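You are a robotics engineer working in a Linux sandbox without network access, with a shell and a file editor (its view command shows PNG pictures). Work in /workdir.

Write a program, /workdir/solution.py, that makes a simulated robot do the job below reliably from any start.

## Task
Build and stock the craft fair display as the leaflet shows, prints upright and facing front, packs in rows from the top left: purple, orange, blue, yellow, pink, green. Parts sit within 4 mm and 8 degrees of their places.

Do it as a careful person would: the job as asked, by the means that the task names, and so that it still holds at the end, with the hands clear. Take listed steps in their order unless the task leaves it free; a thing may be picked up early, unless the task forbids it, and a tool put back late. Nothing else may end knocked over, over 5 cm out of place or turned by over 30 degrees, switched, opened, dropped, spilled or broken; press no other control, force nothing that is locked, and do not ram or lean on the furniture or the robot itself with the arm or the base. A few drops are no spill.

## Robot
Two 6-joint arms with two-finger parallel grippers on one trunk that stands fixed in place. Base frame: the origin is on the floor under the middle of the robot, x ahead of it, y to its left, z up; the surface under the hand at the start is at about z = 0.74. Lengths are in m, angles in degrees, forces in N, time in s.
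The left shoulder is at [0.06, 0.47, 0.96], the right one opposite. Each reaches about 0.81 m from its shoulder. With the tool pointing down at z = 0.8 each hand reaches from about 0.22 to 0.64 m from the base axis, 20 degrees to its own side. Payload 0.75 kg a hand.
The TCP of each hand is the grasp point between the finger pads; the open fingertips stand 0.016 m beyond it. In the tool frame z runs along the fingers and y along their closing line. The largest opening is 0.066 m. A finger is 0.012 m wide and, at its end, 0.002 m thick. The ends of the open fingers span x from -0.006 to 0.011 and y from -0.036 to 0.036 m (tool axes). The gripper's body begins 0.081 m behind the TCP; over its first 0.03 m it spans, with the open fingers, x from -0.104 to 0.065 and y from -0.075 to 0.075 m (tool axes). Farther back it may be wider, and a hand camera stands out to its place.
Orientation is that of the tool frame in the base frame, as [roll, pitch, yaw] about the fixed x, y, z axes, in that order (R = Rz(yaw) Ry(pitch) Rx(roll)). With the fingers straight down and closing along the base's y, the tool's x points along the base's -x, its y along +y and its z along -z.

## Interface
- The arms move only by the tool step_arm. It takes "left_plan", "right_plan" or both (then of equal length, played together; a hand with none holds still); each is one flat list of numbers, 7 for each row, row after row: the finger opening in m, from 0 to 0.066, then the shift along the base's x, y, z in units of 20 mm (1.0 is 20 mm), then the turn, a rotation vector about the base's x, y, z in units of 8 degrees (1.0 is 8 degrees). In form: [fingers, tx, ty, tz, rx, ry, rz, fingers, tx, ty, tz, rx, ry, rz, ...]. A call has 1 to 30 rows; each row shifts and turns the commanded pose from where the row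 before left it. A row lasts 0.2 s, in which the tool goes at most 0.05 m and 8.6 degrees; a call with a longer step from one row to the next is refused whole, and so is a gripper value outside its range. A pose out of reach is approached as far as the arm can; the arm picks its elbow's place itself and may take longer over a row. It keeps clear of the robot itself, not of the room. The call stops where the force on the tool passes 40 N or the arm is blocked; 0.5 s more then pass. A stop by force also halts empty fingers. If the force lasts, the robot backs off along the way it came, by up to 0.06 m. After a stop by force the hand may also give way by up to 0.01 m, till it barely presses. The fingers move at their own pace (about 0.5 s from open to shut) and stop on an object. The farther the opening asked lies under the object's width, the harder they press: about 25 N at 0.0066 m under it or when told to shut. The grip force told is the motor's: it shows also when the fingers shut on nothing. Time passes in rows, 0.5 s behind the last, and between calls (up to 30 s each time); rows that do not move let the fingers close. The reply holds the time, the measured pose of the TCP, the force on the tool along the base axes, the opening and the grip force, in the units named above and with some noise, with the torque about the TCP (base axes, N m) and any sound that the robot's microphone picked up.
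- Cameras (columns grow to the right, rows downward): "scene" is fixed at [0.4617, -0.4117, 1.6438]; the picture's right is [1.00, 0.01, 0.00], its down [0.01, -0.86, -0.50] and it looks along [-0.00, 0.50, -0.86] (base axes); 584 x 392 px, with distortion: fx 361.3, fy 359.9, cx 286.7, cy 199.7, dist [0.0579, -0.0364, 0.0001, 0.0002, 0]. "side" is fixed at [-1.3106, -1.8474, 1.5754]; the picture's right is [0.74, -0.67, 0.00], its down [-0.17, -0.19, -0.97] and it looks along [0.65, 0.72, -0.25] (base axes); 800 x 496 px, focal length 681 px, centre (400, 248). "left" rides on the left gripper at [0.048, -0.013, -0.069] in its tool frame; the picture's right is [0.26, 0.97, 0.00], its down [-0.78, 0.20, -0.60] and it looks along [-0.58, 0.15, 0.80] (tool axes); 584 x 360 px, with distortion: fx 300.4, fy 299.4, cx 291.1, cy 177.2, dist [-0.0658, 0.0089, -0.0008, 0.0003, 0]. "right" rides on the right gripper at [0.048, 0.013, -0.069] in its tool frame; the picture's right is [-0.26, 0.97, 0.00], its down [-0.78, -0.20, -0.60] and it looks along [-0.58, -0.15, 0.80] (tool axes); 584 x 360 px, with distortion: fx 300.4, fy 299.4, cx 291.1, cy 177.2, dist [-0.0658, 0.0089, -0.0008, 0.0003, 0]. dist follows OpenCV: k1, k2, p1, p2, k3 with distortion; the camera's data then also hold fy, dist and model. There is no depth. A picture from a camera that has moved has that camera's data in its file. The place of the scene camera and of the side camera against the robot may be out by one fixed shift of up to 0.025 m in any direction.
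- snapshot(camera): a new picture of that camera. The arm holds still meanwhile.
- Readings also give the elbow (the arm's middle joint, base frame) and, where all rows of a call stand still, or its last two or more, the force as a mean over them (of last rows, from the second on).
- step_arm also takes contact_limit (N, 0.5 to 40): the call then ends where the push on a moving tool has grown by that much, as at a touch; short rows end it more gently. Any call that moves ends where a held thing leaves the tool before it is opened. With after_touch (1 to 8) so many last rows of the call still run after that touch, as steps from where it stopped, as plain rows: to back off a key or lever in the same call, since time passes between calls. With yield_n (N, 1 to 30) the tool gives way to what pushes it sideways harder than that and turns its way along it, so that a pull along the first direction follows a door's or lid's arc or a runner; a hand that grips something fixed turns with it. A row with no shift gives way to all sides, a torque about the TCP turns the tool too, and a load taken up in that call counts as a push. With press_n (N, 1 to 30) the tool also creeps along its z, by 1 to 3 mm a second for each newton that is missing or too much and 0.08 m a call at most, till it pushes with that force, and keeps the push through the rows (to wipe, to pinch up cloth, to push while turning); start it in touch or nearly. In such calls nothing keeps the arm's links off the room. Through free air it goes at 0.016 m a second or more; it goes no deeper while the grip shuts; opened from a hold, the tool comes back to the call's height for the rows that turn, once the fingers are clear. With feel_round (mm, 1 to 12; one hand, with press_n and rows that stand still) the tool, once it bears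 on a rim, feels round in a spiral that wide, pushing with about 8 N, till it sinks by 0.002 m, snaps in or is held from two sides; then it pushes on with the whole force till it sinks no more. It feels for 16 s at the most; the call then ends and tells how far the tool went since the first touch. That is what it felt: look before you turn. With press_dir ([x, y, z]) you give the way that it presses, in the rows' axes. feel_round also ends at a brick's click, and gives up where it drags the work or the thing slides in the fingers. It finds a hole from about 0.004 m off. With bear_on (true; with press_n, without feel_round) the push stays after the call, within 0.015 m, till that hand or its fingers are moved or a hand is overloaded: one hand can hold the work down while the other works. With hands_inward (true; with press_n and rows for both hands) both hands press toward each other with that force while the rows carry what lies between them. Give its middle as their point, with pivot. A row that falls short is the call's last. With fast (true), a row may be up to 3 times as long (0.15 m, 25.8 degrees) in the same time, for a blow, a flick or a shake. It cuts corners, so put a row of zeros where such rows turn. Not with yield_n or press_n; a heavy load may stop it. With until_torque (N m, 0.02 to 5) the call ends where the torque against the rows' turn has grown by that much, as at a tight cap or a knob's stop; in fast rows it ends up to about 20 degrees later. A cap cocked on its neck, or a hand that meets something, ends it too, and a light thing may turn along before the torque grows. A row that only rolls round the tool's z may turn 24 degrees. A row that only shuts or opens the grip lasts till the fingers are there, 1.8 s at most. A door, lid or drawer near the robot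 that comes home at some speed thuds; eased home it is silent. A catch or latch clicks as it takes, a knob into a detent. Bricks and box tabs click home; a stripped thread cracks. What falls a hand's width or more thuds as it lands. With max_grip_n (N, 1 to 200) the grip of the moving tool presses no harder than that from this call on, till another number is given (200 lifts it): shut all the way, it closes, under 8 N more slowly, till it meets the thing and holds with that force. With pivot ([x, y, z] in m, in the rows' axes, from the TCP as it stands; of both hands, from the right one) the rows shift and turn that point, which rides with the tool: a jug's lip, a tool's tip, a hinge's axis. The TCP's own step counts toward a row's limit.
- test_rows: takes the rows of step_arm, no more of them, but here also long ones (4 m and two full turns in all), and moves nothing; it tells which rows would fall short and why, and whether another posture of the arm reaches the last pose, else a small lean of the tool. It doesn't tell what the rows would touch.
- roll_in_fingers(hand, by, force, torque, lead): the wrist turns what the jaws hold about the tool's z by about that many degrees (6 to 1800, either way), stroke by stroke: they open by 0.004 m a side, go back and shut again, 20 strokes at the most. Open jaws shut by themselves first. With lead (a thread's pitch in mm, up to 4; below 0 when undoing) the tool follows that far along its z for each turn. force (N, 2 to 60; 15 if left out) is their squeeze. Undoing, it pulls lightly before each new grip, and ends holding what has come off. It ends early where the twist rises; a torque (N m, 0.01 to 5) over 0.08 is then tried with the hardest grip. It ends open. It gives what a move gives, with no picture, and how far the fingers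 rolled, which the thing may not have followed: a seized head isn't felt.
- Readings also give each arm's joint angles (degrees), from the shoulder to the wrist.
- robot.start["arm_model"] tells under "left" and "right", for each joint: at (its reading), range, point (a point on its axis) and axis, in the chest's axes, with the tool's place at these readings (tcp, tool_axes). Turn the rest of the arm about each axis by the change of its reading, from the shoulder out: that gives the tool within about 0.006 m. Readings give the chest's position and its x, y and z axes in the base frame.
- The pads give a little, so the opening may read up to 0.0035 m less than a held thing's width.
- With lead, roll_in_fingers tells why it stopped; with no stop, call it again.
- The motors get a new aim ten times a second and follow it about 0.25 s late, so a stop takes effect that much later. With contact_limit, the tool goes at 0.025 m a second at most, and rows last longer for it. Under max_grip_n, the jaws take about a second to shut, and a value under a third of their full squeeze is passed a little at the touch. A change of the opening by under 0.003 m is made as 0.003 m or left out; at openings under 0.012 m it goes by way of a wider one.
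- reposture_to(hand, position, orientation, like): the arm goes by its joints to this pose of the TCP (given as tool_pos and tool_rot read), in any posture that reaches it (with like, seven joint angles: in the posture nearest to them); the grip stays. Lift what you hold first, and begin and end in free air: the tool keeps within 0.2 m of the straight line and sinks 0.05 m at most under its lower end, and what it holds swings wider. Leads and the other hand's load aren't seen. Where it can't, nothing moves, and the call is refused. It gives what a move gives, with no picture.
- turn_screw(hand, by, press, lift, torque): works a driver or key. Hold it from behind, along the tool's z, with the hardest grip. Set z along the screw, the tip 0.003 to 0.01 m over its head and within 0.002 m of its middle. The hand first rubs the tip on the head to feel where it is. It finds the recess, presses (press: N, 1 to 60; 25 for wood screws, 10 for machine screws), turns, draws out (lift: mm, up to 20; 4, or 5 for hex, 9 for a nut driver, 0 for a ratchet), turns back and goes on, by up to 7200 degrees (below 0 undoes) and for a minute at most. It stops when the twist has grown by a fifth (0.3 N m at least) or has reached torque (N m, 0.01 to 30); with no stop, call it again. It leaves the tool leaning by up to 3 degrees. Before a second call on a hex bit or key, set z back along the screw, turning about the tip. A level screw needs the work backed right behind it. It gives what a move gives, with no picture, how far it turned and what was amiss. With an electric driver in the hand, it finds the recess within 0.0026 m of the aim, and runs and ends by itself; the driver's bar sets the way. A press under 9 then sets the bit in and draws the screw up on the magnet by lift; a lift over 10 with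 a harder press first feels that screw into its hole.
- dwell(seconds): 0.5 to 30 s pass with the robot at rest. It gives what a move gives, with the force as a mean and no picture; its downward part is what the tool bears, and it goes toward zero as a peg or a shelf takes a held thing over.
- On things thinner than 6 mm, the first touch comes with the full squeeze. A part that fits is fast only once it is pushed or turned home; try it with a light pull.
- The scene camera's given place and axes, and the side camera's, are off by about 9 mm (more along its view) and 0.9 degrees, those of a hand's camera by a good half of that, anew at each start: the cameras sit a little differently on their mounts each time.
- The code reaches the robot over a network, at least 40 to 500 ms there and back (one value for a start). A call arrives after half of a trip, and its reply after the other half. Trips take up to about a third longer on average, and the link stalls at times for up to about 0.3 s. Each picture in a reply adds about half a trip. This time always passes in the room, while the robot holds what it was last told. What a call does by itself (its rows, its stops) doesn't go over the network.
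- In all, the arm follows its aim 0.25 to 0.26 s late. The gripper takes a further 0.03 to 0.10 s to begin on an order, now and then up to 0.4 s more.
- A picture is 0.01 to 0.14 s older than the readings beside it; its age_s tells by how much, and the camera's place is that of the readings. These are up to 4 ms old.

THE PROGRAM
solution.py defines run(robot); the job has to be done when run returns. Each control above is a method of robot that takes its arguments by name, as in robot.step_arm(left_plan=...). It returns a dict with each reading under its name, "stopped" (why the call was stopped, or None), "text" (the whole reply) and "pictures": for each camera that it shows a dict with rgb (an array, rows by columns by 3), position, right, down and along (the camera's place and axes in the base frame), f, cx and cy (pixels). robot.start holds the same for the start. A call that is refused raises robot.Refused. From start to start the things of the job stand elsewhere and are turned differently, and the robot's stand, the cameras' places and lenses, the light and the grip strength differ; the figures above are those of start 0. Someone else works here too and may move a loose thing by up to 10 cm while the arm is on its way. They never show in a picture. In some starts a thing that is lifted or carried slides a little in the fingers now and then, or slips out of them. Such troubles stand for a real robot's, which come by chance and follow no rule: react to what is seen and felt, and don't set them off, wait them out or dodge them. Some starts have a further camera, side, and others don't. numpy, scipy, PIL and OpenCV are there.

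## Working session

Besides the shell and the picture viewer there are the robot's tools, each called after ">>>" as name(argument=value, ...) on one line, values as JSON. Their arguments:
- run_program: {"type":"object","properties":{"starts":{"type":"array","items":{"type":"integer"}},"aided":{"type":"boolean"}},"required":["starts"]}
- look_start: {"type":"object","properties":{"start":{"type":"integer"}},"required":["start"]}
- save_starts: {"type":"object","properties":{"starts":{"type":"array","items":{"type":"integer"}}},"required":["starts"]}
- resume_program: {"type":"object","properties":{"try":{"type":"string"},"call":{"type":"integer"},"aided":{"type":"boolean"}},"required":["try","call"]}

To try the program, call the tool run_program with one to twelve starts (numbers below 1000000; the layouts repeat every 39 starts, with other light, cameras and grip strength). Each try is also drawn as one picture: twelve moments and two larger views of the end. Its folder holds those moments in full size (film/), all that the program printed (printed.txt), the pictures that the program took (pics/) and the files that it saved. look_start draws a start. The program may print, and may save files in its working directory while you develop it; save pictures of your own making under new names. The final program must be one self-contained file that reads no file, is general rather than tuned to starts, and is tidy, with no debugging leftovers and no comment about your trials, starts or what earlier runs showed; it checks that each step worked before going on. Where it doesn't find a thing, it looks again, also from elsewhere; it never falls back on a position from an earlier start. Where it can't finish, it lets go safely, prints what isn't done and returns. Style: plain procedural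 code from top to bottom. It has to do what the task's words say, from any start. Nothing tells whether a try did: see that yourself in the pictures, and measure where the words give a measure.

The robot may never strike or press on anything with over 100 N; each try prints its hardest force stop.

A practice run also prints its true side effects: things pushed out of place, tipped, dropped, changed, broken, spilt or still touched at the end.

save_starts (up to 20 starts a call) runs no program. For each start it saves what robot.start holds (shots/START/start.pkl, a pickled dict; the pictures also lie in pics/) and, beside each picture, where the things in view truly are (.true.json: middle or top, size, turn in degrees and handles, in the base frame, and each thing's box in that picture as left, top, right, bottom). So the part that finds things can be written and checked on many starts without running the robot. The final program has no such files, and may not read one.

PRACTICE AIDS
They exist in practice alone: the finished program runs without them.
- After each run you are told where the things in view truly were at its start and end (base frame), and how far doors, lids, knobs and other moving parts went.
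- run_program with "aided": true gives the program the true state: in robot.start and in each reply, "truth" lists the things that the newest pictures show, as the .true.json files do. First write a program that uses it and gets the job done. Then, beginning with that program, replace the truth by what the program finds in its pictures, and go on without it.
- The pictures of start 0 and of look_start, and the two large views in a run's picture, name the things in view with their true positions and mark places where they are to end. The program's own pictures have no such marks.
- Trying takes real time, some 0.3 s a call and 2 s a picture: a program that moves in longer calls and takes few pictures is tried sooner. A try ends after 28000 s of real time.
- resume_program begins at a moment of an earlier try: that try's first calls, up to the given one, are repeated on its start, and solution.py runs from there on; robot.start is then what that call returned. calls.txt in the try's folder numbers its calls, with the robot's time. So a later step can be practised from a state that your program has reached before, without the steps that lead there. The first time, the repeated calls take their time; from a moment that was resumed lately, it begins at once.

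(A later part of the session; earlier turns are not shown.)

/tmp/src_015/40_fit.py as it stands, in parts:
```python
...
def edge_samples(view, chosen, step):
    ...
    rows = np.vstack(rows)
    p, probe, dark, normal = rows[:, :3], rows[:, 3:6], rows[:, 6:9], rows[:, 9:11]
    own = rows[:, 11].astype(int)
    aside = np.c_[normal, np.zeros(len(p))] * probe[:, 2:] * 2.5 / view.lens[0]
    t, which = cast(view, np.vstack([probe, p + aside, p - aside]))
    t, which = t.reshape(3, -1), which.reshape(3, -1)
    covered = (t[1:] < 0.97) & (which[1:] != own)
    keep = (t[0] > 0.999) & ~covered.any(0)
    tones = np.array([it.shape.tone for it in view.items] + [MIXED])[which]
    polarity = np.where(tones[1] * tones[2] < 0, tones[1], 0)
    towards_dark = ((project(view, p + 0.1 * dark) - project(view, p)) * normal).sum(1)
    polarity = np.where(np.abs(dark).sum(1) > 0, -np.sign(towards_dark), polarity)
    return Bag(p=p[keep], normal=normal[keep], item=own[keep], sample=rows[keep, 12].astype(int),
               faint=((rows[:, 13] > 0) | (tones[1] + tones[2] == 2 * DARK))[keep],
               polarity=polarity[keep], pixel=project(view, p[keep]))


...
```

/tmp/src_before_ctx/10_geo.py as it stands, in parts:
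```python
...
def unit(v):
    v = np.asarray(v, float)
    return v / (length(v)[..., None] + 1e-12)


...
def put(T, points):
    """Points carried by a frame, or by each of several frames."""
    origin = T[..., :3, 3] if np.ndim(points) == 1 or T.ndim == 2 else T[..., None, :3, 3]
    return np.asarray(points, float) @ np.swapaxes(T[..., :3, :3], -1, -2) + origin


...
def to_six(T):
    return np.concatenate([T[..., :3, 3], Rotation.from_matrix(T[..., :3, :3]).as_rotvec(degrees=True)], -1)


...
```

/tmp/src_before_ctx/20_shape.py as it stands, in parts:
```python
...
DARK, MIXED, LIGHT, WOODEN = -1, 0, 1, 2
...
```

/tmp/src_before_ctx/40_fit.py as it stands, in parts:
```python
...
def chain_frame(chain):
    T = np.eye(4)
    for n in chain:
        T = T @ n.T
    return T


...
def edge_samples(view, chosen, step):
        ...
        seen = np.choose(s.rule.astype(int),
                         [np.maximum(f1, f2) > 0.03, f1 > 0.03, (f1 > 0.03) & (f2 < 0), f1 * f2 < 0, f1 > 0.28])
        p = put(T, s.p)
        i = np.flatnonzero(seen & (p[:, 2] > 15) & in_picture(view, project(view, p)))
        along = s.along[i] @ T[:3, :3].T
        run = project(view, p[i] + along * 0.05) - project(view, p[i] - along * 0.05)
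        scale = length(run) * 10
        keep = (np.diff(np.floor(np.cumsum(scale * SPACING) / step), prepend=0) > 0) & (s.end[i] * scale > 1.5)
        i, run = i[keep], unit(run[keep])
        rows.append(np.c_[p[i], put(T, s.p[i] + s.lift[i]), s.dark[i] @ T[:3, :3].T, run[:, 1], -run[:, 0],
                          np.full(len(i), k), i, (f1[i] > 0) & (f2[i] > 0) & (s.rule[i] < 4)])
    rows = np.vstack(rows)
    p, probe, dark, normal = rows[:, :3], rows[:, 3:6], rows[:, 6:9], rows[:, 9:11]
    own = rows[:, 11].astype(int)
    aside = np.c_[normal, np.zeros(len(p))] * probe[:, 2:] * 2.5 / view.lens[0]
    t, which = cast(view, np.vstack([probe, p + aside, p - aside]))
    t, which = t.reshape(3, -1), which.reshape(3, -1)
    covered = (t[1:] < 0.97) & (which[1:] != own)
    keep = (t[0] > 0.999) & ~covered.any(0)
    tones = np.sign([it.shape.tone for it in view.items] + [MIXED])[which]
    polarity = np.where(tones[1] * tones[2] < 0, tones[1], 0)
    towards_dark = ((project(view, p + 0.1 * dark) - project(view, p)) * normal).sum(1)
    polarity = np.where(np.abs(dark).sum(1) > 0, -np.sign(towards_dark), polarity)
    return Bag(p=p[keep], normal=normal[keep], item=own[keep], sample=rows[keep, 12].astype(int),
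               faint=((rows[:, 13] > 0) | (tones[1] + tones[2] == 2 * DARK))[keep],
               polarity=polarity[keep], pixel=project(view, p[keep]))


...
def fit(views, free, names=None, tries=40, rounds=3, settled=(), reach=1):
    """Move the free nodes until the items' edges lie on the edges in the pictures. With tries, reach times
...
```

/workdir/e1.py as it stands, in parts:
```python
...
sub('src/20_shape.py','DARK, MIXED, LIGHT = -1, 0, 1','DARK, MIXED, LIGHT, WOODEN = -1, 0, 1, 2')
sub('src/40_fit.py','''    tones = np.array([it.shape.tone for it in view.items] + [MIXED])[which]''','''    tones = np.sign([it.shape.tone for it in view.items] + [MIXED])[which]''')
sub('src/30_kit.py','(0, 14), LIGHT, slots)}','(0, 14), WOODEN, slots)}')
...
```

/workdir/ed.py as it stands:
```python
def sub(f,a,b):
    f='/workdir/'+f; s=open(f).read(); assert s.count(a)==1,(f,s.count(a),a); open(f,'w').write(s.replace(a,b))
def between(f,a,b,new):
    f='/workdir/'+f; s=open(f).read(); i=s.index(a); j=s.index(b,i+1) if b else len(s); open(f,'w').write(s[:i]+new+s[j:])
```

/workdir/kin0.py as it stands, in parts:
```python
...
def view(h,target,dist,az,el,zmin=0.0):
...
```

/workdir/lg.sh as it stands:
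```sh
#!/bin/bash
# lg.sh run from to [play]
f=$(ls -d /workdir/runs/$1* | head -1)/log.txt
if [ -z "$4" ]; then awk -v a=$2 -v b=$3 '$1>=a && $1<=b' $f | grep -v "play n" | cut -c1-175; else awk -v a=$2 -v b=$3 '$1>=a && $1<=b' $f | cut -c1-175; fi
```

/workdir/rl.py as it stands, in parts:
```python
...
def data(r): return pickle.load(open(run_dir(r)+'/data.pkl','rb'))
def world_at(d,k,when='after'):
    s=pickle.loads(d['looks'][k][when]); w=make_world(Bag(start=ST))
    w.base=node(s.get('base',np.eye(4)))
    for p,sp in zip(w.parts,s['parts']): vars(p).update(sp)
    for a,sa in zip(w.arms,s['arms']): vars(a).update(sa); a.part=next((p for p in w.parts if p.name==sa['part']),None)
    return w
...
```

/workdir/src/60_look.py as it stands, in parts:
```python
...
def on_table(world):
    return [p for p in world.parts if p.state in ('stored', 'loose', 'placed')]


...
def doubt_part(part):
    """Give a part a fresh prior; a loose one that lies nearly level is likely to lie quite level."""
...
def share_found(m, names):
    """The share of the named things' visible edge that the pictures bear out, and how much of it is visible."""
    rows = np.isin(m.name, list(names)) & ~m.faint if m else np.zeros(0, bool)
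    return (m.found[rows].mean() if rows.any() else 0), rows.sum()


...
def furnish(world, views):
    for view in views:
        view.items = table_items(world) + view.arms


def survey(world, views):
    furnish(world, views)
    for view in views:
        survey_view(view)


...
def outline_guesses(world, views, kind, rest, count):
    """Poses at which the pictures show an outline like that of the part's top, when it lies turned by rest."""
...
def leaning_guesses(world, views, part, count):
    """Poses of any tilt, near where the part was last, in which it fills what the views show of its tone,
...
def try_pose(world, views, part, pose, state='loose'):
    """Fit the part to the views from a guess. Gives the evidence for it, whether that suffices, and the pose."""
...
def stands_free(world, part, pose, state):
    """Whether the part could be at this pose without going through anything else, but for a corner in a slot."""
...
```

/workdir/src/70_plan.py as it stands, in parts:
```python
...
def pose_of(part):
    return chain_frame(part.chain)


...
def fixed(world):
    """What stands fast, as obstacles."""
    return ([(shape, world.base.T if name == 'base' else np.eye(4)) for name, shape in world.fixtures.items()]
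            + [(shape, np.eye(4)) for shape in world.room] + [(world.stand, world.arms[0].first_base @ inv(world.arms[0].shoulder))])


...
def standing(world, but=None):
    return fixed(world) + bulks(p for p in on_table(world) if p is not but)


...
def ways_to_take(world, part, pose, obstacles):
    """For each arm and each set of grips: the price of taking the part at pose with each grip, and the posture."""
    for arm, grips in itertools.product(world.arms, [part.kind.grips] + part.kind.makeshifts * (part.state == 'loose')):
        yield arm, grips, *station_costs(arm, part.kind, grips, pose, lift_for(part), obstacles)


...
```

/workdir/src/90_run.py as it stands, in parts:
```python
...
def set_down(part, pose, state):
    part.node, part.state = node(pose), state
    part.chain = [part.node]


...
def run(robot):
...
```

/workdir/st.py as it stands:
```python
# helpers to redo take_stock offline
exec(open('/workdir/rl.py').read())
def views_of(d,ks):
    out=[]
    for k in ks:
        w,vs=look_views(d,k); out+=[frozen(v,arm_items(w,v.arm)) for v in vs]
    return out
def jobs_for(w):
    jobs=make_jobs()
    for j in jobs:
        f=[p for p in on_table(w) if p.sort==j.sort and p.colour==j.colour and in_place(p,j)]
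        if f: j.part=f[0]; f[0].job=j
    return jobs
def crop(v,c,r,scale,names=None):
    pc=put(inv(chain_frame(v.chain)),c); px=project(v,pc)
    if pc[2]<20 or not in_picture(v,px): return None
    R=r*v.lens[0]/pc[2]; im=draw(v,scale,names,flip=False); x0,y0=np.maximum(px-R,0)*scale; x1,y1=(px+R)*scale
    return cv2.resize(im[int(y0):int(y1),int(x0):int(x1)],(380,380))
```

```bash
cd /workdir && ./lg.sh 022_start43 60 400 | grep -v " look#.*known\|GET_CLEAR\|SETBACK in pick\|shelf . loose\|spray loose" | cut -c1-150| head -60; python d25.py 'runs/022*'
```

```text
  64.7        side 2 stored 0.93/122 at [  15.  -253.1    2.9   -0.2   -0.    -0.1] moved [ 0.  -0.1 -0.1 -0.2 -0.  -0.1]
  73.2 WILL DROP side 2 ['right', 6, 4.8]
  73.2 HAND_OVER lean0 sink0 w6 p[-26   0  42] a[ 0.87  0.   -0.5 ] c[-0.5   0.   -0.87] at [-33. -50.  97.  23. -16. -17.] real 288
  73.2   SHORT right 1.6
  78.3   STOPPED DEV DROP
  78.3 SETBACK in hand_over the side 2 has slipped out
  78.3 SETBACK in do_job the side 2 has slipped out
  78.3 TAKE_STOCK
  81.1        REFUTED pack 5 stored 0.20/79
  87.7 LOOK_ROUND side 2 real 318
 125.6 LOOK_ROUND pack 5 real 379
 164.8   stock 59s []
 164.8         side 2 loose [  32.5 -224.5   12.1] [ 6.7 71.1 -0.3]
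 164.8         pack 5 loose [ 251.4 -295.2    7.9] [-94.1  30.2  90.9]
 164.8 DO_JOB left side real 555
 164.8 PICK_UP side 2 right cost 16.5 lean0 sink9 w32 p[55 12 79] a[ 0.   -0.87 -0.5 ] c[ 0.    0.5  -0.87] real 560
 198.6        side 2 loose 0.94/245 at [  32.5 -224.6   11.8   70.7    5.7    3.8] moved [ 0.  -0.3 -0.  -0.3 -0.  -0.1]
 198.6        pack 5 loose 0.80/5 at [ 251.4 -295.2    7.9   83.5  -49.2   44.5] moved [0. 0. 0. 0. 0. 0.]
 206.9   STOPPED stopped in row 6 (right hand): the force on the tool passed its limit at 41 N (the readings are from after the stop); the commanded p
 212.3   STOPPED stopped in row 5 (right hand): the force on the tool passed its limit at 40 N (the readings are from after the stop); the commanded p
 212.3 SETBACK in do_job stopped: stopped in row 5 (right hand): the force on the tool passed its limit at 40 N (the readings are from after the stop)
 215.4 TAKE_STOCK
 222.9   stock 4s []
 222.9         side 2 loose [  33.  -225.1   10.6] [ 7.2 64.2  0. ]
 222.9         pack 5 loose [ 251.4 -295.2    7.9] [-94.1  30.2  90.9]
 222.9 DO_JOB left side real 635
 222.9 PICK_UP side 1 right cost 14.9 lean0 sink0 w6 p[10  0 66] a[ 0.  0. -1.] c[-1.  0. -0.] real 640
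 231.4        side 1 stored 0.00/0 at [  15. -205.    3.    0.    0.    0.] moved [0. 0. 0. 0. 0. 0.]
 231.4        side 2 loose 0.00/0 at [  33.  -225.1   10.6   64.1    6.4    4.1] moved [0. 0. 0. 0. 0. 0.]
 231.4 SETBACK in do_job the side 1 is not seen where it was
 231.4 TAKE_STOCK
 233.9   TEXT right hand out of reach, approached as far as the arm can: row 1 (row 1: the arm is stretched; short by 0.022 m and 1.0 degrees)
 233.9 TAKE_STOCK
 243.6        REFUTED sign stored 0.35/43
 251.2   stock 6s []
 251.2         side 2 loose [  32.8 -225.3   10.8] [ 7.5 64.2 -0.3]
 251.2         pack 5 loose [ 251.4 -295.2    7.9] [-94.1  30.2  90.9]
 251.2 DO_JOB left side real 689
 251.2 PICK_UP side 1 right cost 14.8 lean0 sink0 w6 p[10  0 66] a[ 0.  0. -1.] c[-1.  0. -0.] real 690
 260.8        side 1 stored 0.94/136 at [  15.1 -205.     2.9   -0.1    0.    -0.1] moved [ 0.1 -0.  -0.1 -0.1  0.  -0.1]
 260.8        side 2 loose 0.97/108 at [  33.  -225.2   10.7   64.4    6.7    4. ] moved [ 0.2 -0.1 -0.1  0.3  0.2  0. ]
 271.3 HAND_OVER lean0 sink0 w6 p[-26   0  42] a[ 0.87  0.   -0.5 ] c[-0.5   0.   -0.87] at [-152.  -24.   83.   19.    7.    4.] real 715
 271.3   SHORT left 0.2
 282.2        side 1 held 0.92/165 at [-161.5  -26.6   74.3   18.6    8.8    5.4] moved [ 0.1 -1.7 -0.4 -1.2  0.5  0.1] slip [-1.4  0.   0.8  1.2  0. 
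 292.2 PUT_IN left lean0 sink0 w6 p[-26   0  42] a[ 0.86  0.   -0.5 ] c[-0.5   0.   -0.86] to [ 0. 85.  3.] real 748
 292.2   SHORT left 7.5
 302.1   TEXT right hand out of reach, approached as far as the arm can: row 7 (row 7: joint 2 at its end (1 is at the shoulder); short by 0.012 m and
 302.1 SETBACK in put_in stopped: out of reach
 302.1 SETBACK in do_job stopped: out of reach
 302.1 PUT_BACK  real 765
 302.1 HAND_OVER lean0 sink0 w6 p[10  0 66] a[ 0.  0. -1.] c[-1.  0. -0.] at [-32. -49.  97.  23. -16. -18.] real 765
 310.2        side 1 held 0.92/182 at [-34.1 -49.9 104.7  22.1 -17.1 -17.6] moved [ 1.2  0.   0.6 -0.1 -0.6 -0.1] slip [-0.4  0.1  0.5  0.2 -0.6  0.1]
 321.1 PUT_IN right lean0 sink0 w6 p[ 9  0 67] a[-0.  0. -1.] c[-1.  0.  0.] to [  15. -205.    3.] real 797
 327.4        side 1 held 0.88/208 at [  20.7 -213.1   45.    -3.6    0.5   -3.1] moved [-0.8 -0.9  0.5 -0.1  0.5 -0.2] slip [-1.1 -0.   0.4  0.1  0.3
 345.9        side 1 held 0.89/157 at [  16.1 -204.6    3.1   -0.4    0.1   -0. ] moved [ 0.3 -0.7  0.5 -0.6  0.2 -0.1] slip [-1.  -0.   0.3  0.6  0.6
 351.6        side 1 stored 0.86/226 at [  15.9 -204.6    3.    -0.2   -0.1   -0.1] moved [-0.1 -0.1 -0.2  0.3 -0.2 -0. ]
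 358.7 left errors [-0.67  0.06  0.29 -0.09 -0.11 -0.01  0.2   0.44  0.3  -3.17  0.59  0.75 -0.   -0.2   0.12 -0.03 -0.16  0.  ] mount [-2.69 -2.9   2
 358.7 right errors [-1.02  0.51  0.9  -0.01  0.   -0.01 -0.1   0.06 -0.16  1.63 -2.91 -1.31 -0.   -0.11  0.03  0.46  0.36  0.  ] mount [-1.58  4.74 1
runs/022_start19
runs/022_start30
     78.5  side 1 looks 9 20 | [79 27 17] yaw 0 tilt 97 z [-8 41] | found:  side 1 loose [ 35.3 -39.7  25.7] [123.9 -77.9
    396.1  shelf 1 looks 49 60 | | found:  shelf 1 loose [ -0.1 292.9   0.1] [-0.7  0.  
runs/022_start31
     73.8  side 2 looks 10 20 | [  15 -212   83] yaw -90 tilt 6 z [  3 164] [ 185 -129   67] yaw -74 tilt 93 z [ -8 142] | found:  side 2 loose [ 108.3 -150.9   72.3] [93.4  0.
    290.9  shelf 1 looks 34 44 | [-33 269  18] yaw -90 tilt 4 z [ 0 37] | found:  shelf 1 loose [-33.3 268.9   7.2] [ 0.4 -3.7 
runs/022_start35
    211.6  shelf 1 looks 18 28 | [-11 115  56] yaw 89 tilt 36 z [ -1 112] | found:  shelf 1 loose [-16.1 111.1  46.7] [-28.   23.
runs/022_start37
    199.2  shelf 2 looks 21 31 | [ -3 328  11] yaw 85 tilt 180 z [ 0 22] | found:  shelf 2 loose [ -3.  328.5  22.2] [179.8  -0.
runs/022_start41
    130.9  side 2 looks 13 24 | [  24 -157   17] yaw -83 tilt 90 z [14 20] | found:  side 2 loose [  24.2 -237.8   16.9] [-131.5  
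runs/022_start43
     78.3  side 2 looks 8 25 | [  42 -300   38] yaw -90 tilt 71 z [ 7 69] | found:  side 2 loose [  32.5 -224.5   12.1] [ 6.7 71.
runs/022_start44
     86.4  side 1 looks 8 20 | [ 36 -46  17] yaw -6 tilt 90 z [14 20] | found:  side 1 loose [  17.7 -124.6   16.8] [-128.8  
    248.6  side 2 looks 27 38 | [  29 -113   17] yaw -81 tilt 90 z [14 20] | found:  side 2 loose [  24.1 -193.3   16.8] [-123.5  
    416.7  shelf 1 looks 45 55 | [-36 254  19] yaw -90 tilt 4 z [ 0 37] | found:  shelf 1 loose [-36.3 253.7   7.8] [ 0.3 -4.  
runs/022_start45
     78.6  side 1 looks 9 29 | [ 175 -134   23] yaw -65 tilt 93 z [-8 53] | found:  side 1 loose [  97.6 -156.2   27.1] [ 99.2 -7
runs/022_start46
    110.8  side 1 looks 14 30 | [ 13 -23  17] yaw 87 tilt 90 z [14 20] | found:  side 1 loose [  -2.8 -102.    16.7] [-107.7  
    403.0  shelf 1 looks 54 62 | [ 46 373  11] yaw -91 tilt 0 z [ 0 22] | found:  shelf 1 loose [ 46.  373.3  -0.1] [  0.2   0.
runs/022_start47
     86.2  side 1 looks 8 27 | [-27  36  17] yaw -155 tilt 90 z [14 20] | found:
runs/022_start52
     79.0  side 1 looks 8 19 | [   7 -106   17] yaw -90 tilt 90 z [14 20] | found:  side 1 loose [  13.  -186.6   16.7] [-102.7  
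    241.8  side 2 looks 26 37 | [ 0 91 84] yaw -90 tilt 4 z [  3 164] [-28   3  17] yaw -4 tilt 90 z [14 20] | found:  side 2 loose [-30.7 -77.1  16.7] [ 67.4 -89.9
    471.0  shelf 3 looks 52 63 | | found:  shelf 3 loose [-158.9  319.6   -0. ] [  0.2  
```

```bash
cd /workdir && ./lg.sh 022_start43 198 235 p | grep -v "shelf . loose\|spray loose" | cut -c1-260 | head -50;  ./lg.sh 022_start43 282 303 p | grep "play\|TEXT"; grep TEXT runs/022_start43/log.txt | cut -c1-250
```

```text
 198.6     play n62 r 13 at [ 102.2 -304.1  104.8] miss [ 2.7 -0.4  1. ] dq [-0.25  0.08 -0.29  0.39 -0.36 -0.73] w 65.9 F [-12.7  -3.8  -0.2]
 198.6   look#26 n63 0.4s known 0.70/332 r [-0.2 -1.4 -0.6 -0.1 -0.   0.1]
 198.6        side 2 loose 0.94/245 at [  32.5 -224.6   11.8   70.7    5.7    3.8] moved [ 0.  -0.3 -0.  -0.3 -0.  -0.1]
 198.6        pack 5 loose 0.80/5 at [ 251.4 -295.2    7.9   83.5  -49.2   44.5] moved [0. 0. 0. 0. 0. 0.]
 201.3     play n64 r 4 at [  99.  -298.7   86.7] miss [0.6 0.6 5.1] dq [-0.08 -1.27  1.58  0.4  -1.18 -0.23] w 43.8 F [2.  1.6 3.9]
 203.1     play n65 r 4 at [ 103.2 -293.    78.5] miss [ 6.5  1.4 23.4] dq [-0.2  -2.17 -0.13  0.4  -0.09  0.34] w 43.8 F [-4.3 -2.1 21.5]
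 205.0     play n66 r 5 at [ 104.2 -293.    78.5] miss [ 7.4  1.3 23.3] dq [-0.26 -1.49 -1.46  0.43  0.77  0.29] w 43.8 F [-12.9  -5.7  28.8]
 206.9   STOPPED stopped in row 6 (right hand): the force on the tool passed its limit at 41 N (the readings are from after the stop); the commanded pose is now the measured o
 206.9     play n67 r 5 at [ 106.4 -292.2   78.5] miss [ 9.7  2.2 23.4] dq [-0.3  -1.4  -1.59  0.58  0.18  0.13] w 44.2 F [10.2  3.8  4.9]
 208.8     play n68 r 5 at [ 103.2 -292.6   78.5] miss [ 6.5  1.8 23.4] dq [-0.19 -2.72  0.97  0.51 -1.06  0.13] w 43.5 F [ 1.2  0.1 21.6]
 210.8     play n69 r 5 at [ 102.2 -292.6   78.3] miss [ 5.5  1.8 23.2] dq [-0.12 -2.14 -0.17  0.35  0.14  0.23] w 43.5 F [-10.7  -4.9  31.6]
 212.3   STOPPED stopped in row 5 (right hand): the force on the tool passed its limit at 40 N (the readings are from after the stop); the commanded pose is now the measured o
 212.3     play n70 r 11 at [ 105.6 -292.2   78.6] miss [ 9.4  0.5 32.3] dq [-0.35 -2.67 -0.84  0.32  0.53  0.32] w 43.8 F [7.  2.3 3.8]
 212.3 SETBACK in pick_up stopped: stopped in row 5 (right hand): the force on the tool passed its limit at 40 N (the readings are from after the stop); the commanded pose is 
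 212.3 SETBACK in do_job stopped: stopped in row 5 (right hand): the force on the tool passed its limit at 40 N (the readings are from after the stop); the commanded pose is n
 212.3 GET_CLEAR  real 606
 213.7     play n71 r 2 at [ 105.5 -292.3   78.8] miss [-0.1 -0.1  0.2] dq [-0.01 -0.06  0.09  0.   -0.02 -0.01] w 43.8 F [6.5 2.3 2.8]
 215.4     play n72 r 4 at [ 107.1 -299.4  109.8] miss [ 1.1  0.7 -6.1] dq [ 0.04  1.57 -1.93 -0.05  0.83  0.27] w 43.8 F [ 0.1  1.  -4.2]
 215.4 TAKE_STOCK
 218.8     play n73 l 11 at [-205.7  353.   260.1] miss [ 0.8 -4.2 -2.9] dq [ 0.49  0.38  0.17  0.35 -0.8   0.28] w 65.9 F [ 4.5 -2.6  1. ]
 218.8     play n73 r 10 at [  13.4 -413.7  367.1] miss [17.   2.6 11.2] dq [-0.15  2.32 -4.04  3.69 -0.74  7.36] w 65.9 F [11.  -1.6  1. ]
 218.8   look#27 n74 0.2s known 0.97/270 l [-0.7  0.8  0.4 -0.2 -0.1 -0. ]
 218.8   look#28 n75 0.2s known 0.93/548 r [ 0.6  0.6  0.1 -0.1 -0.  -0. ]
 222.9     play n76 l 6 at [-71.1 410.7 272.8] miss [-0.2  2.6  0.3] dq [-0.27  0.09 -0.09 -0.21  0.3  -0.21] w 65.9 F [-4.8  0.4 -1. ]
 222.9     play n76 r 9 at [  21.4 -221.8  261.8] miss [-7.2 -3.4 -6.3] dq [-0.37  1.08 -1.01 -0.78  3.78 -1.95] w 65.9 F [1.1 0.2 2.9]
 222.9   look#29 n77 0.1s known 0.95/170 l [-0.6  0.1 -0.3 -0.2 -0.1 -0.2]
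 222.9   look#30 n78 0.2s known 0.90/336 r [-0.3  0.1 -0.3  0.  -0.1  0.1]
 222.9   stock 4s []
 222.9         side 2 loose [  33.  -225.1   10.6] [ 7.2 64.2  0. ]
 222.9         pack 5 loose [ 251.4 -295.2    7.9] [-94.1  30.2  90.9]
 222.9 DO_JOB left side real 635
 222.9 PICK_UP side 1 right cost 14.9 lean0 sink0 w6 p[10  0 66] a[ 0.  0. -1.] c[-1.  0. -0.] real 640
 231.4     play n79 r 12 at [  32.4 -212.2  146.9] miss [ 3.7 -7.4  7.2] dq [ -1.34   9.83 -20.41   1.49  15.53  -6.81] w 65.9 F [-2.1 -2.8 -0.5]
 231.4   look#31 n80 0.8s known 0.00/0 r [-1.9  0.8 -4.6 -0.3 -0.7  0. ]
 231.4        side 1 stored 0.00/0 at [  15. -205.    3.    0.    0.    0.] moved [0. 0. 0. 0. 0. 0.]
 231.4        side 2 loose 0.00/0 at [  33.  -225.1   10.6   64.1    6.4    4.1] moved [0. 0. 0. 0. 0. 0.]
 231.4 SETBACK in pick_up the side 1 is not seen where it was
 231.4 SETBACK in do_job the side 1 is not seen where it was
 231.4 GET_CLEAR  real 649
 231.4 TAKE_STOCK
 233.9   TEXT right hand out of reach, approached as far as the arm can: row 1 (row 1: the arm is stretched; short by 0.022 m and 1.0 degrees)
 233.9     play n81 l 6 at [-83.6 408.5 268.3] miss [88.2 23.6 45.6] dq [  0.05   8.52 -12.36 -17.12  -2.09  -4.82] w 65.9 F [ 2.1 -0.3 -0.5]
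 233.9     play n81 r 11 at [  34.7 -209.9  163.8] miss [206.5 -50.  -83.9] dq [-19.64  23.92 -32.1   -0.51 -10.54 -17.92] w 65.9 F [-2.8 -3.3  1.5]
 233.9 GET_CLEAR  real 652
 233.9 TAKE_STOCK
 282.2     play n99 l 44 at [-223.5  -55.4  168.5] miss [2.6 3.2 1.2] dq [-0.92 -0.1  -1.27  2.4   0.92 -1.68] w 65.9 F [-0.8  6.4  1.2]
 282.2     play n99 r 11 at [-137.4  -48.5  143.3] miss [-7.7 -1.6 -7.9] dq [ 0.08 -0.56  2.79  1.51 -1.47 -1.61] w 5.1 F [-0.1 -0.7  0.8]
 285.3     play n102 l 4 at [-204.6  -53.7  139.5] miss [ 0.8 -0.9 -1.4] dq [-0.28  0.43 -0.98  0.9   0.27 -1.06] w 18.2 F [-0.1 -1.4  1.8]
 287.0     play n103 l 4 at [-185.1  -46.4  123.9] miss [-0.5 -0.6 -1.3] dq [ 0.01  0.2  -0.26  0.26  0.   -0.26] w 18.2 F [-0.6  0.1  2.6]
 288.6     play n104 l 2 at [-184.8  -46.2  123.5] miss [ 0.3  0.2 -0.4] dq [-0.03  0.04  0.04 -0.05 -0.04 -0.01] w 5.1 F [-0.3 -3.3  2.3]
 290.1     play n105 r 2 at [-137.   -48.9  140.9] miss [ 0.1  0.5 -1.1] dq [-0.04  0.03  0.23  0.28 -0.38 -0.3 ] w 17.9 F [1.  1.3 0.2]
 292.2     play n106 r 6 at [-128.3  -69.8  198.6] miss [-1.6 -0.3  0.2] dq [-0.35 -0.4   0.98  1.42 -0.51 -0.04] w 17.9 F [ 0.5  0.3 -4.1]
 302.1   TEXT right hand out of reach, approached as far as the arm can: row 7 (row 7: joint 2 at its end (1 is at the shoulder); short by 0.012 m and 0.0 degrees)
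 302.1     play n108 l 22 at [-30.3  83.1  93.3] miss [ 1.4 -1.9 -0.1] dq [-0.18  0.11 -0.12 -0.84 -0.49 -0.11] w 5.1 F [ 3.4 -4.1 -0.4]
 302.1     play n108 r 39 at [-69.6 -59.6 116.3] miss [-14.2  -2.3   4.7] dq [  0.72  12.26 -25.42  -2.15  18.75  12.07] w 65.6 F [4.7 3.  0.6]
 233.9   TEXT right hand out of reach, approached as far as the arm can: row 1 (row 1: the arm is stretched; short by 0.022 m and 1.0 degrees)
 302.1   TEXT right hand out of reach, approached as far as the arm can: row 7 (row 7: joint 2 at its end (1 is at the shoulder); short by 0.012 m and 0.0 degrees)
```

```bash
cd /workdir && python rl.py 022_start47 'list(range(10,19))' 3 0.85; ./lg.sh 022_start47 86 200 | grep " look#\|LOOK_R\|stock" | cut -c1-80 | head -24;  ./lg.sh 022_start47 600 800 | grep -v " look#.*known\|GET_CLEAR\|SETBACK in pick\|shelf . loose\|spray loose" | cut -c1-150| tail -22
```

```text
  89.3   look#8 n28 0.2s known 0.93/353 l [-0.2  0.1  0.1  0.  -0.1 -0. ]
  89.3   look#9 n29 0.2s known 0.88/715 r [ 0.4  0.5  0.  -0.  -0.   0.1]
  93.3   look#10 n31 0.2s known 0.94/335 l [-0.1  0.1  0.  -0.1 -0.1 -0. ]
  93.3   look#11 n32 0.2s known 0.90/689 r [0.2 0.4 0.4 0.  0.1 0. ]
  97.7   look#12 n34 0.2s known 0.84/457 r [ 0.2  0.   0.5 -0.1  0.   0. ]
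  97.7 LOOK_ROUND side 1 real 312
 105.7   look#13 n36 0.2s known 0.89/535 l [ 0.3 -0.7  0.1 -0.   0.  -0.1]
 109.5   look#14 n38 0.2s known 0.94/560 l [ 0.  -0.6 -0.2  0.2 -0.1  0.1]
 114.5   look#15 n40 0.2s known 0.88/338 l [-0.5  0.2 -0.8  0.1  0.  -0. ]
 117.4   look#16 n42 0.2s known 0.85/415 l [-0.2 -1.   0.1 -0.1 -0.  -0. ]
 130.4   look#17 n45 0.2s known 0.92/694 r [-0.3  0.8  0.2 -0.   0.   0. ]
 133.2   look#18 n47 0.2s known 0.94/448 r [-0.6 -0.1  0.2 -0.   0.  -0. ]
 139.0   look#19 n49 0.2s known 0.96/423 r [ 0.7 -0.2  0.2 -0.1  0.   0. ]
 141.9   look#20 n51 0.2s known 0.97/437 r [ 0.1 -0.1  0.2  0.   0.   0. ]
 169.0   look#21 n53 0.2s known 0.97/151 l [ 0.1 -0.1  0.  -0.   0.  -0. ]
 169.0   look#22 n54 0.2s known 0.98/121 r [ 0.1  0.3  0.7 -0.1  0.   0. ]
 175.1   look#23 n56 0.2s known 0.97/195 l [-0.2 -0.   0.1 -0.  -0.1  0. ]
 175.1   look#24 n57 0.2s known 1.00/80 r [ 0.5 -0.3  0.   0.1 -0.   0. ]
 653.6 SETBACK in put_in the side 2 does not go in
 653.6 SETBACK in do_job the side 2 does not go in
 653.6 DO_JOB left side real 1389
 653.6 PUT_IN left lean0 sink0 w6 p[-23   0  38] a[ 0.26  0.   -0.97] c[-0.97 -0.   -0.26] to [ 0. 85.  3.] real 1389
 655.8        side 2 held 0.84/279 at [-0.8 86.5 43.7  0.3 -0.7  0.2] moved [-0.4  0.2  0.4 -0.1 -0.6  0.1] slip [  2.   -0.   -4.2   0.2 -45.6   0.1]
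 673.9        side 2 held 0.86/293 at [ 2.4 83.7 18.8 -0.4 -4.5  0.5] moved [ 2.   0.7  1.8  0.4 -3.6  0.6] slip [  2.4  -0.   -4.2  -0.5 -49.1  -0.2]
 676.8        side 2 held 0.82/286 at [ 2.3 83.3 42.4 -0.6 -4.7  0.6] moved [-0.1  0.1  0.2 -0.1 -0.1 -0. ] slip [  2.5  -0.1  -4.1  -0.4 -49.1  -0.2]
 693.5        side 2 held 0.88/290 at [ 1.9 84.  19.6 -1.3 -1.3 -0.1] moved [-0.5  0.1  0.6 -0.1 -0.1 -0.1] slip [  2.5  -0.   -4.3  -0.3 -49.1  -0.2]
 696.4        side 2 held 0.78/285 at [ 1.2 84.2 38.4 -1.2 -1.3 -0.4] moved [-0.2  0.1  0.3  0.1 -0.1  0. ] slip [  2.6  -0.1  -4.2  -0.3 -49.1  -0.2]
 717.0        side 2 held 0.85/293 at [ 1.2 84.7 19.5 -1.  -1.3 -0. ] moved [-0.2  0.5  0.3  0.  -0.1 -0. ] slip [  2.5  -0.   -4.4  -0.3 -49.1  -0.2]
 720.3        side 2 held 0.82/288 at [ 1.6 84.4 39.4 -0.9 -1.3  0.3] moved [-0.4  0.2  0.3 -0.  -0.1  0.1] slip [  2.6  -0.1  -4.3  -0.3 -49.1  -0.2]
 738.4        side 2 held 0.85/292 at [ 2.9 84.2 19.4 -1.1 -1.6 -0.2] moved [-0.1  0.2  0.2 -0.  -0.  -0.1] slip [  2.6  -0.   -4.4  -0.3 -49.   -0.1]
 741.4 SETBACK in put_in the side 2 does not go in
 741.4 SETBACK in do_job the side 2 does not go in
 741.4 PUT_BACK  real 1580
 741.4 SETBACK in put_back no way to bring the side 2 to its place
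 741.4 PUT_BACK  real 1580
 741.4 SETBACK in put_back no way to bring the side 2 to its place
 741.4 PUT_BACK  real 1580
 741.4 SETBACK in put_back no way to bring the side 2 to its place
 741.4 left errors [-0.46  0.22 -0.86  0.04 -0.2  -0.   -0.21 -0.08 -0.12  0.8   2.7   0.33 -0.    0.1  -0.24 -0.2  -0.14  0.  ] mount [ 4.27  0.49 -2
 741.4 right errors [-0.38  0.56  0.92  0.08 -0.12  0.    0.47  0.06 -0.05 -2.1  -1.1   0.56 -0.   -0.11  0.08  0.16  0.1   0.  ] mount [-2.37  1.84  
```

View /workdir/v/m.png

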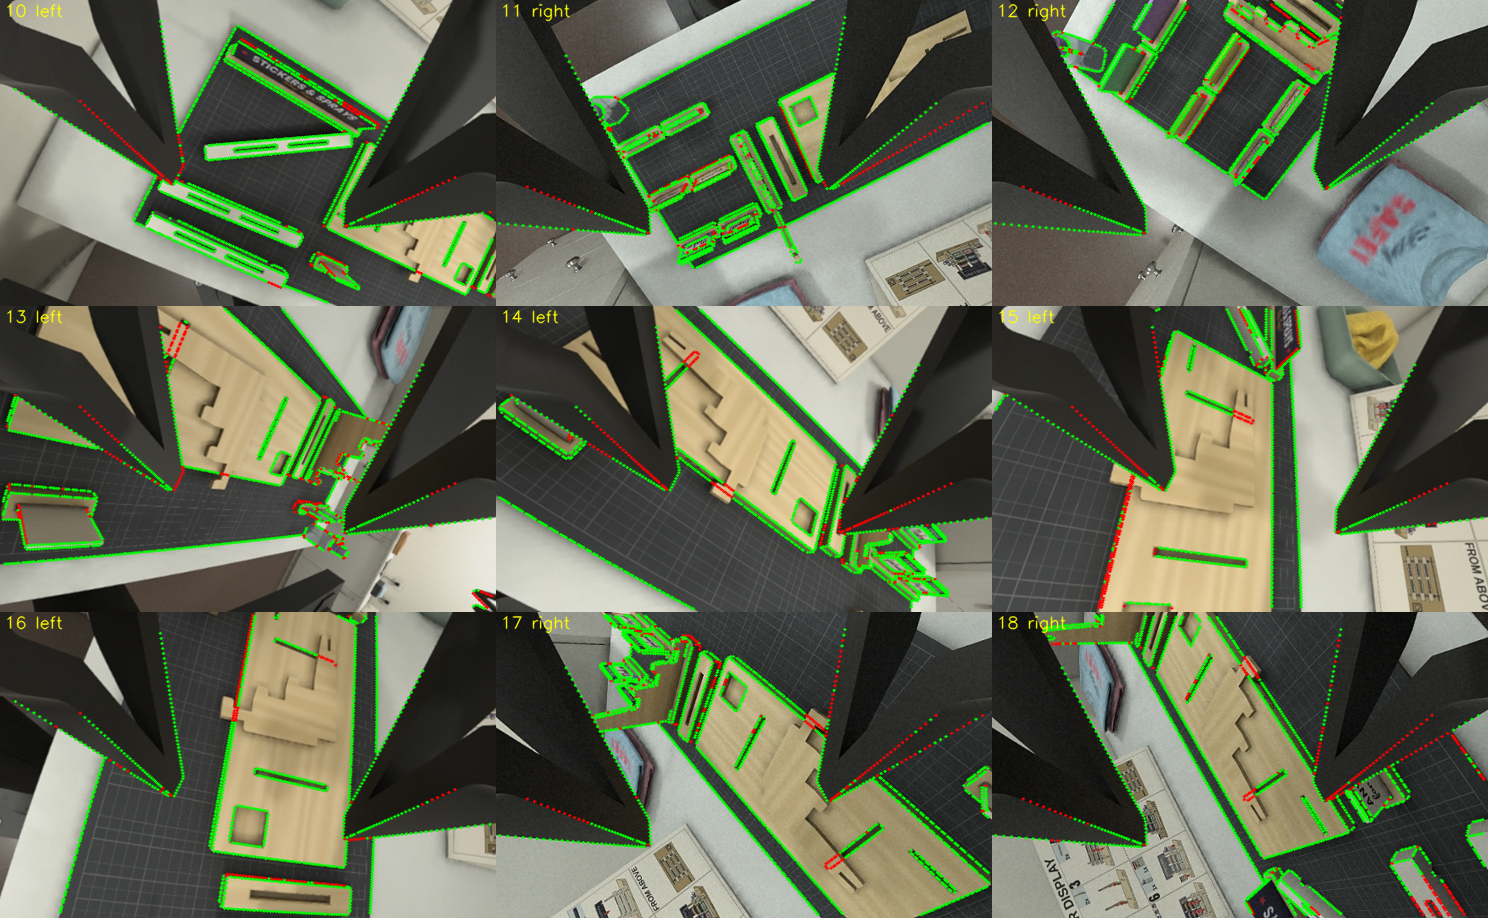

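```bash
cd /workdir && cat > /tmp/e.py <<'EOF'
exec(open('/workdir/ed.py').read())
sub('src/40_fit.py',"""        i, run = i[keep], unit(run[keep])
        rows.append(np.c_[p[i], put(T, s.p[i] + s.lift[i]), s.dark[i] @ T[:3, :3].T, run[:, 1], -run[:, 0],
                          np.full(len(i), k), i, (f1[i] > 0) & (f2[i] > 0) & (s.rule[i] < 4)])""",
"""        i, run = i[keep], unit(run[keep])
        upward = np.where((f1 > f2)[i, None], s.n1[i], s.n2[i]) @ chain_frame(view.items[k].chain)[2, :3]
        rows.append(np.c_[p[i], put(T, s.p[i] + s.lift[i]), s.dark[i] @ T[:3, :3].T, run[:, 1], -run[:, 0],
                          np.full(len(i), k), i, (f1[i] > 0) & (f2[i] > 0) & (s.rule[i] < 4), (upward > 0.9) & (s.rule[i] == 0)])""")
sub('src/40_fit.py',"""    tones = np.sign([it.shape.tone for it in view.items] + [MIXED])[which]
    polarity = np.where(tones[1] * tones[2] < 0, tones[1], 0)""","""    tones = np.array([it.shape.tone for it in view.items] + [MIXED])[which]
    polarity = np.where(tones[1] * tones[2] < 0, np.sign(tones[1]), 0)
    alike = (tones[1] == tones[2]) & ((tones[1] == DARK) | ((tones[1] == WOODEN) & (rows[:, 14] > 0)))""")
sub('src/40_fit.py',"faint=((rows[:, 13] > 0) | (tones[1] + tones[2] == 2 * DARK))[keep],\n               polarity","faint=((rows[:, 13] > 0) | alike)[keep], polarity")
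EOF
python /tmp/e.py; cat > d29.py <<'EOF'
exec(open('st.py').read())
r,a,b,name=sys.argv[1],int(sys.argv[2]),int(sys.argv[3]),sys.argv[4]
d=data(r); w=world_at(d,a); V=views_of(d,range(a,b+1)); p=next(p for p in w.parts if p.name==name); p.state='missing'; survey(w,V)
cen=p.kind.shape.centre
def show(G,lab):
    F=[]
    for g in G:
        e,ok,T,_=try_pose(w,V,p,g); set_down(p,T,'loose'); furnish(w,V); doubt_part(p); m=fit(V,[p.node],{p.name},0,1); set_down(p,last,'missing'); F.append((e,ok,put(T,cen).round(),share_found(m,[name]),stands_free(w,p,T,'loose')))
    for f in sorted(F,key=lambda f:-f[0])[:3]: print(lab,f)
last=pose_of(p)
t=time.time(); show([g for rest in sum(p.kind.rests,[]) for g in outline_guesses(w,V,p.kind,rest,4)],'level'); show(leaning_guesses(w,V,p,16),'lean'); print(time.time()-t)
EOF
OMP_NUM_THREADS=1 python d29.py 022_start47 8 20 'side 1' & 
cat > d30.py <<'EOF'
exec(open('st.py').read())
d=data(sys.argv[1]); w=world_at(d,int(sys.argv[2])); p=next(p for p in w.parts if p.name==sys.argv[3]); print(p.state,to_six(pose_of(p)))
for q in on_table(w):
    if q.state=='loose': print(q.name,pose_of(q)[:3,3].round(),pose_of(q)[:3,2].round(2))
for lab,obs in (('all',standing(w,p)),('fixed',fixed(w)),('fixtures',fixed(w)[:len(w.fixtures)]),('table',fixed(w)[:2]),('none',[])):
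    print(lab,[(arm.name[0],g.sink,len(c),np.isfinite(c).sum(),round(c.min(),1)) for arm,g,c,q in ways_to_take(w,p,pose_of(p),obs)])
EOF
grep "look#" runs/022_start45/log.txt | tail -1; OMP_NUM_THREADS=1 python d30.py 022_start45 -1 'side 1'; wait; python rl.py 022_start45 '[15,16,17,18]' 2 1.2
```

```text
 336.9   look#58 n149 0.2s known 0.94/713 r [-0.1  0.5  0.   0.  -0.   0. ]
loose [  97.63 -156.16   26.76  -65.82   69.5   -41.45]
side 1 [  98. -156.   27.] [ 0.96  0.28 -0.05]
shelf 1 [-60. 312.   0.] [0. 0. 1.]
shelf 2 [ 31. 394.   1.] [0. 0. 1.]
shelf 3 [142. 379.   2.] [1.   0.01 0.  ]
spray [ 125. -106.   19.] [ 0.49  0.86 -0.14]
all [('l', 0, 922, np.int64(0), np.float64(inf)), ('l', np.float64(9.0), 60, np.int64(0), np.float64(inf)), ('r', 0, 922, np.int64(0), np.float64(inf)), ('r', np.float64(9.0), 60, np.int64(0), np.float64(inf))]
fixed [('l', 0, 922, np.int64(0), np.float64(inf)), ('l', np.float64(9.0), 60, np.int64(0), np.float64(inf)), ('r', 0, 922, np.int64(0), np.float64(inf)), ('r', np.float64(9.0), 60, np.int64(0), np.float64(inf))]
fixtures [('l', 0, 922, np.int64(0), np.float64(inf)), ('l', np.float64(9.0), 60, np.int64(0), np.float64(inf)), ('r', 0, 922, np.int64(0), np.float64(inf)), ('r', np.float64(9.0), 60, np.int64(0), np.float64(inf))]
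table [('l', 0, 922, np.int64(0), np.float64(inf)), ('l', np.float64(9.0), 60, np.int64(0), np.float64(inf)), ('r', 0, 922, np.int64(0), np.float64(inf)), ('r', np.float64(9.0), 60, np.int64(0), np.float64(inf))]
none [('l', 0, 922, np.int64(55), np.float64(1.9)), ('l', np.float64(9.0), 60, np.int64(0), np.float64(inf)), ('r', 0, 922, np.int64(0), np.float64(inf)), ('r', np.float64(9.0), 60, np.int64(0), np.float64(inf))]
level (np.float64(468.1), np.True_, array([-27.,  36.,  17.]), (np.float64(0.865979381443299), np.int64(97)), True)
level (np.float64(9.45), np.False_, array([-169.,  -96.,   -7.]), (np.float64(0.6084905660377359), np.int64(212)), False)
level (np.float64(5.949999999999999), np.False_, array([-169., -458.,   -8.]), (np.float64(0.7972972972972973), np.int64(74)), False)
lean (np.float64(473.0), np.True_, array([-27.,  36.,  17.]), (np.float64(0.8476190476190476), np.int64(105)), True)
lean (np.float64(-127.45), np.False_, array([-30.,  36.,  20.]), (np.float64(0.5423728813559322), np.int64(295)), True)
lean (np.float64(-339.54999999999995), np.False_, array([-33.,  30.,  16.]), (np.float64(0.12404092071611253), np.int64(782)), True)
13.891718626022339
```

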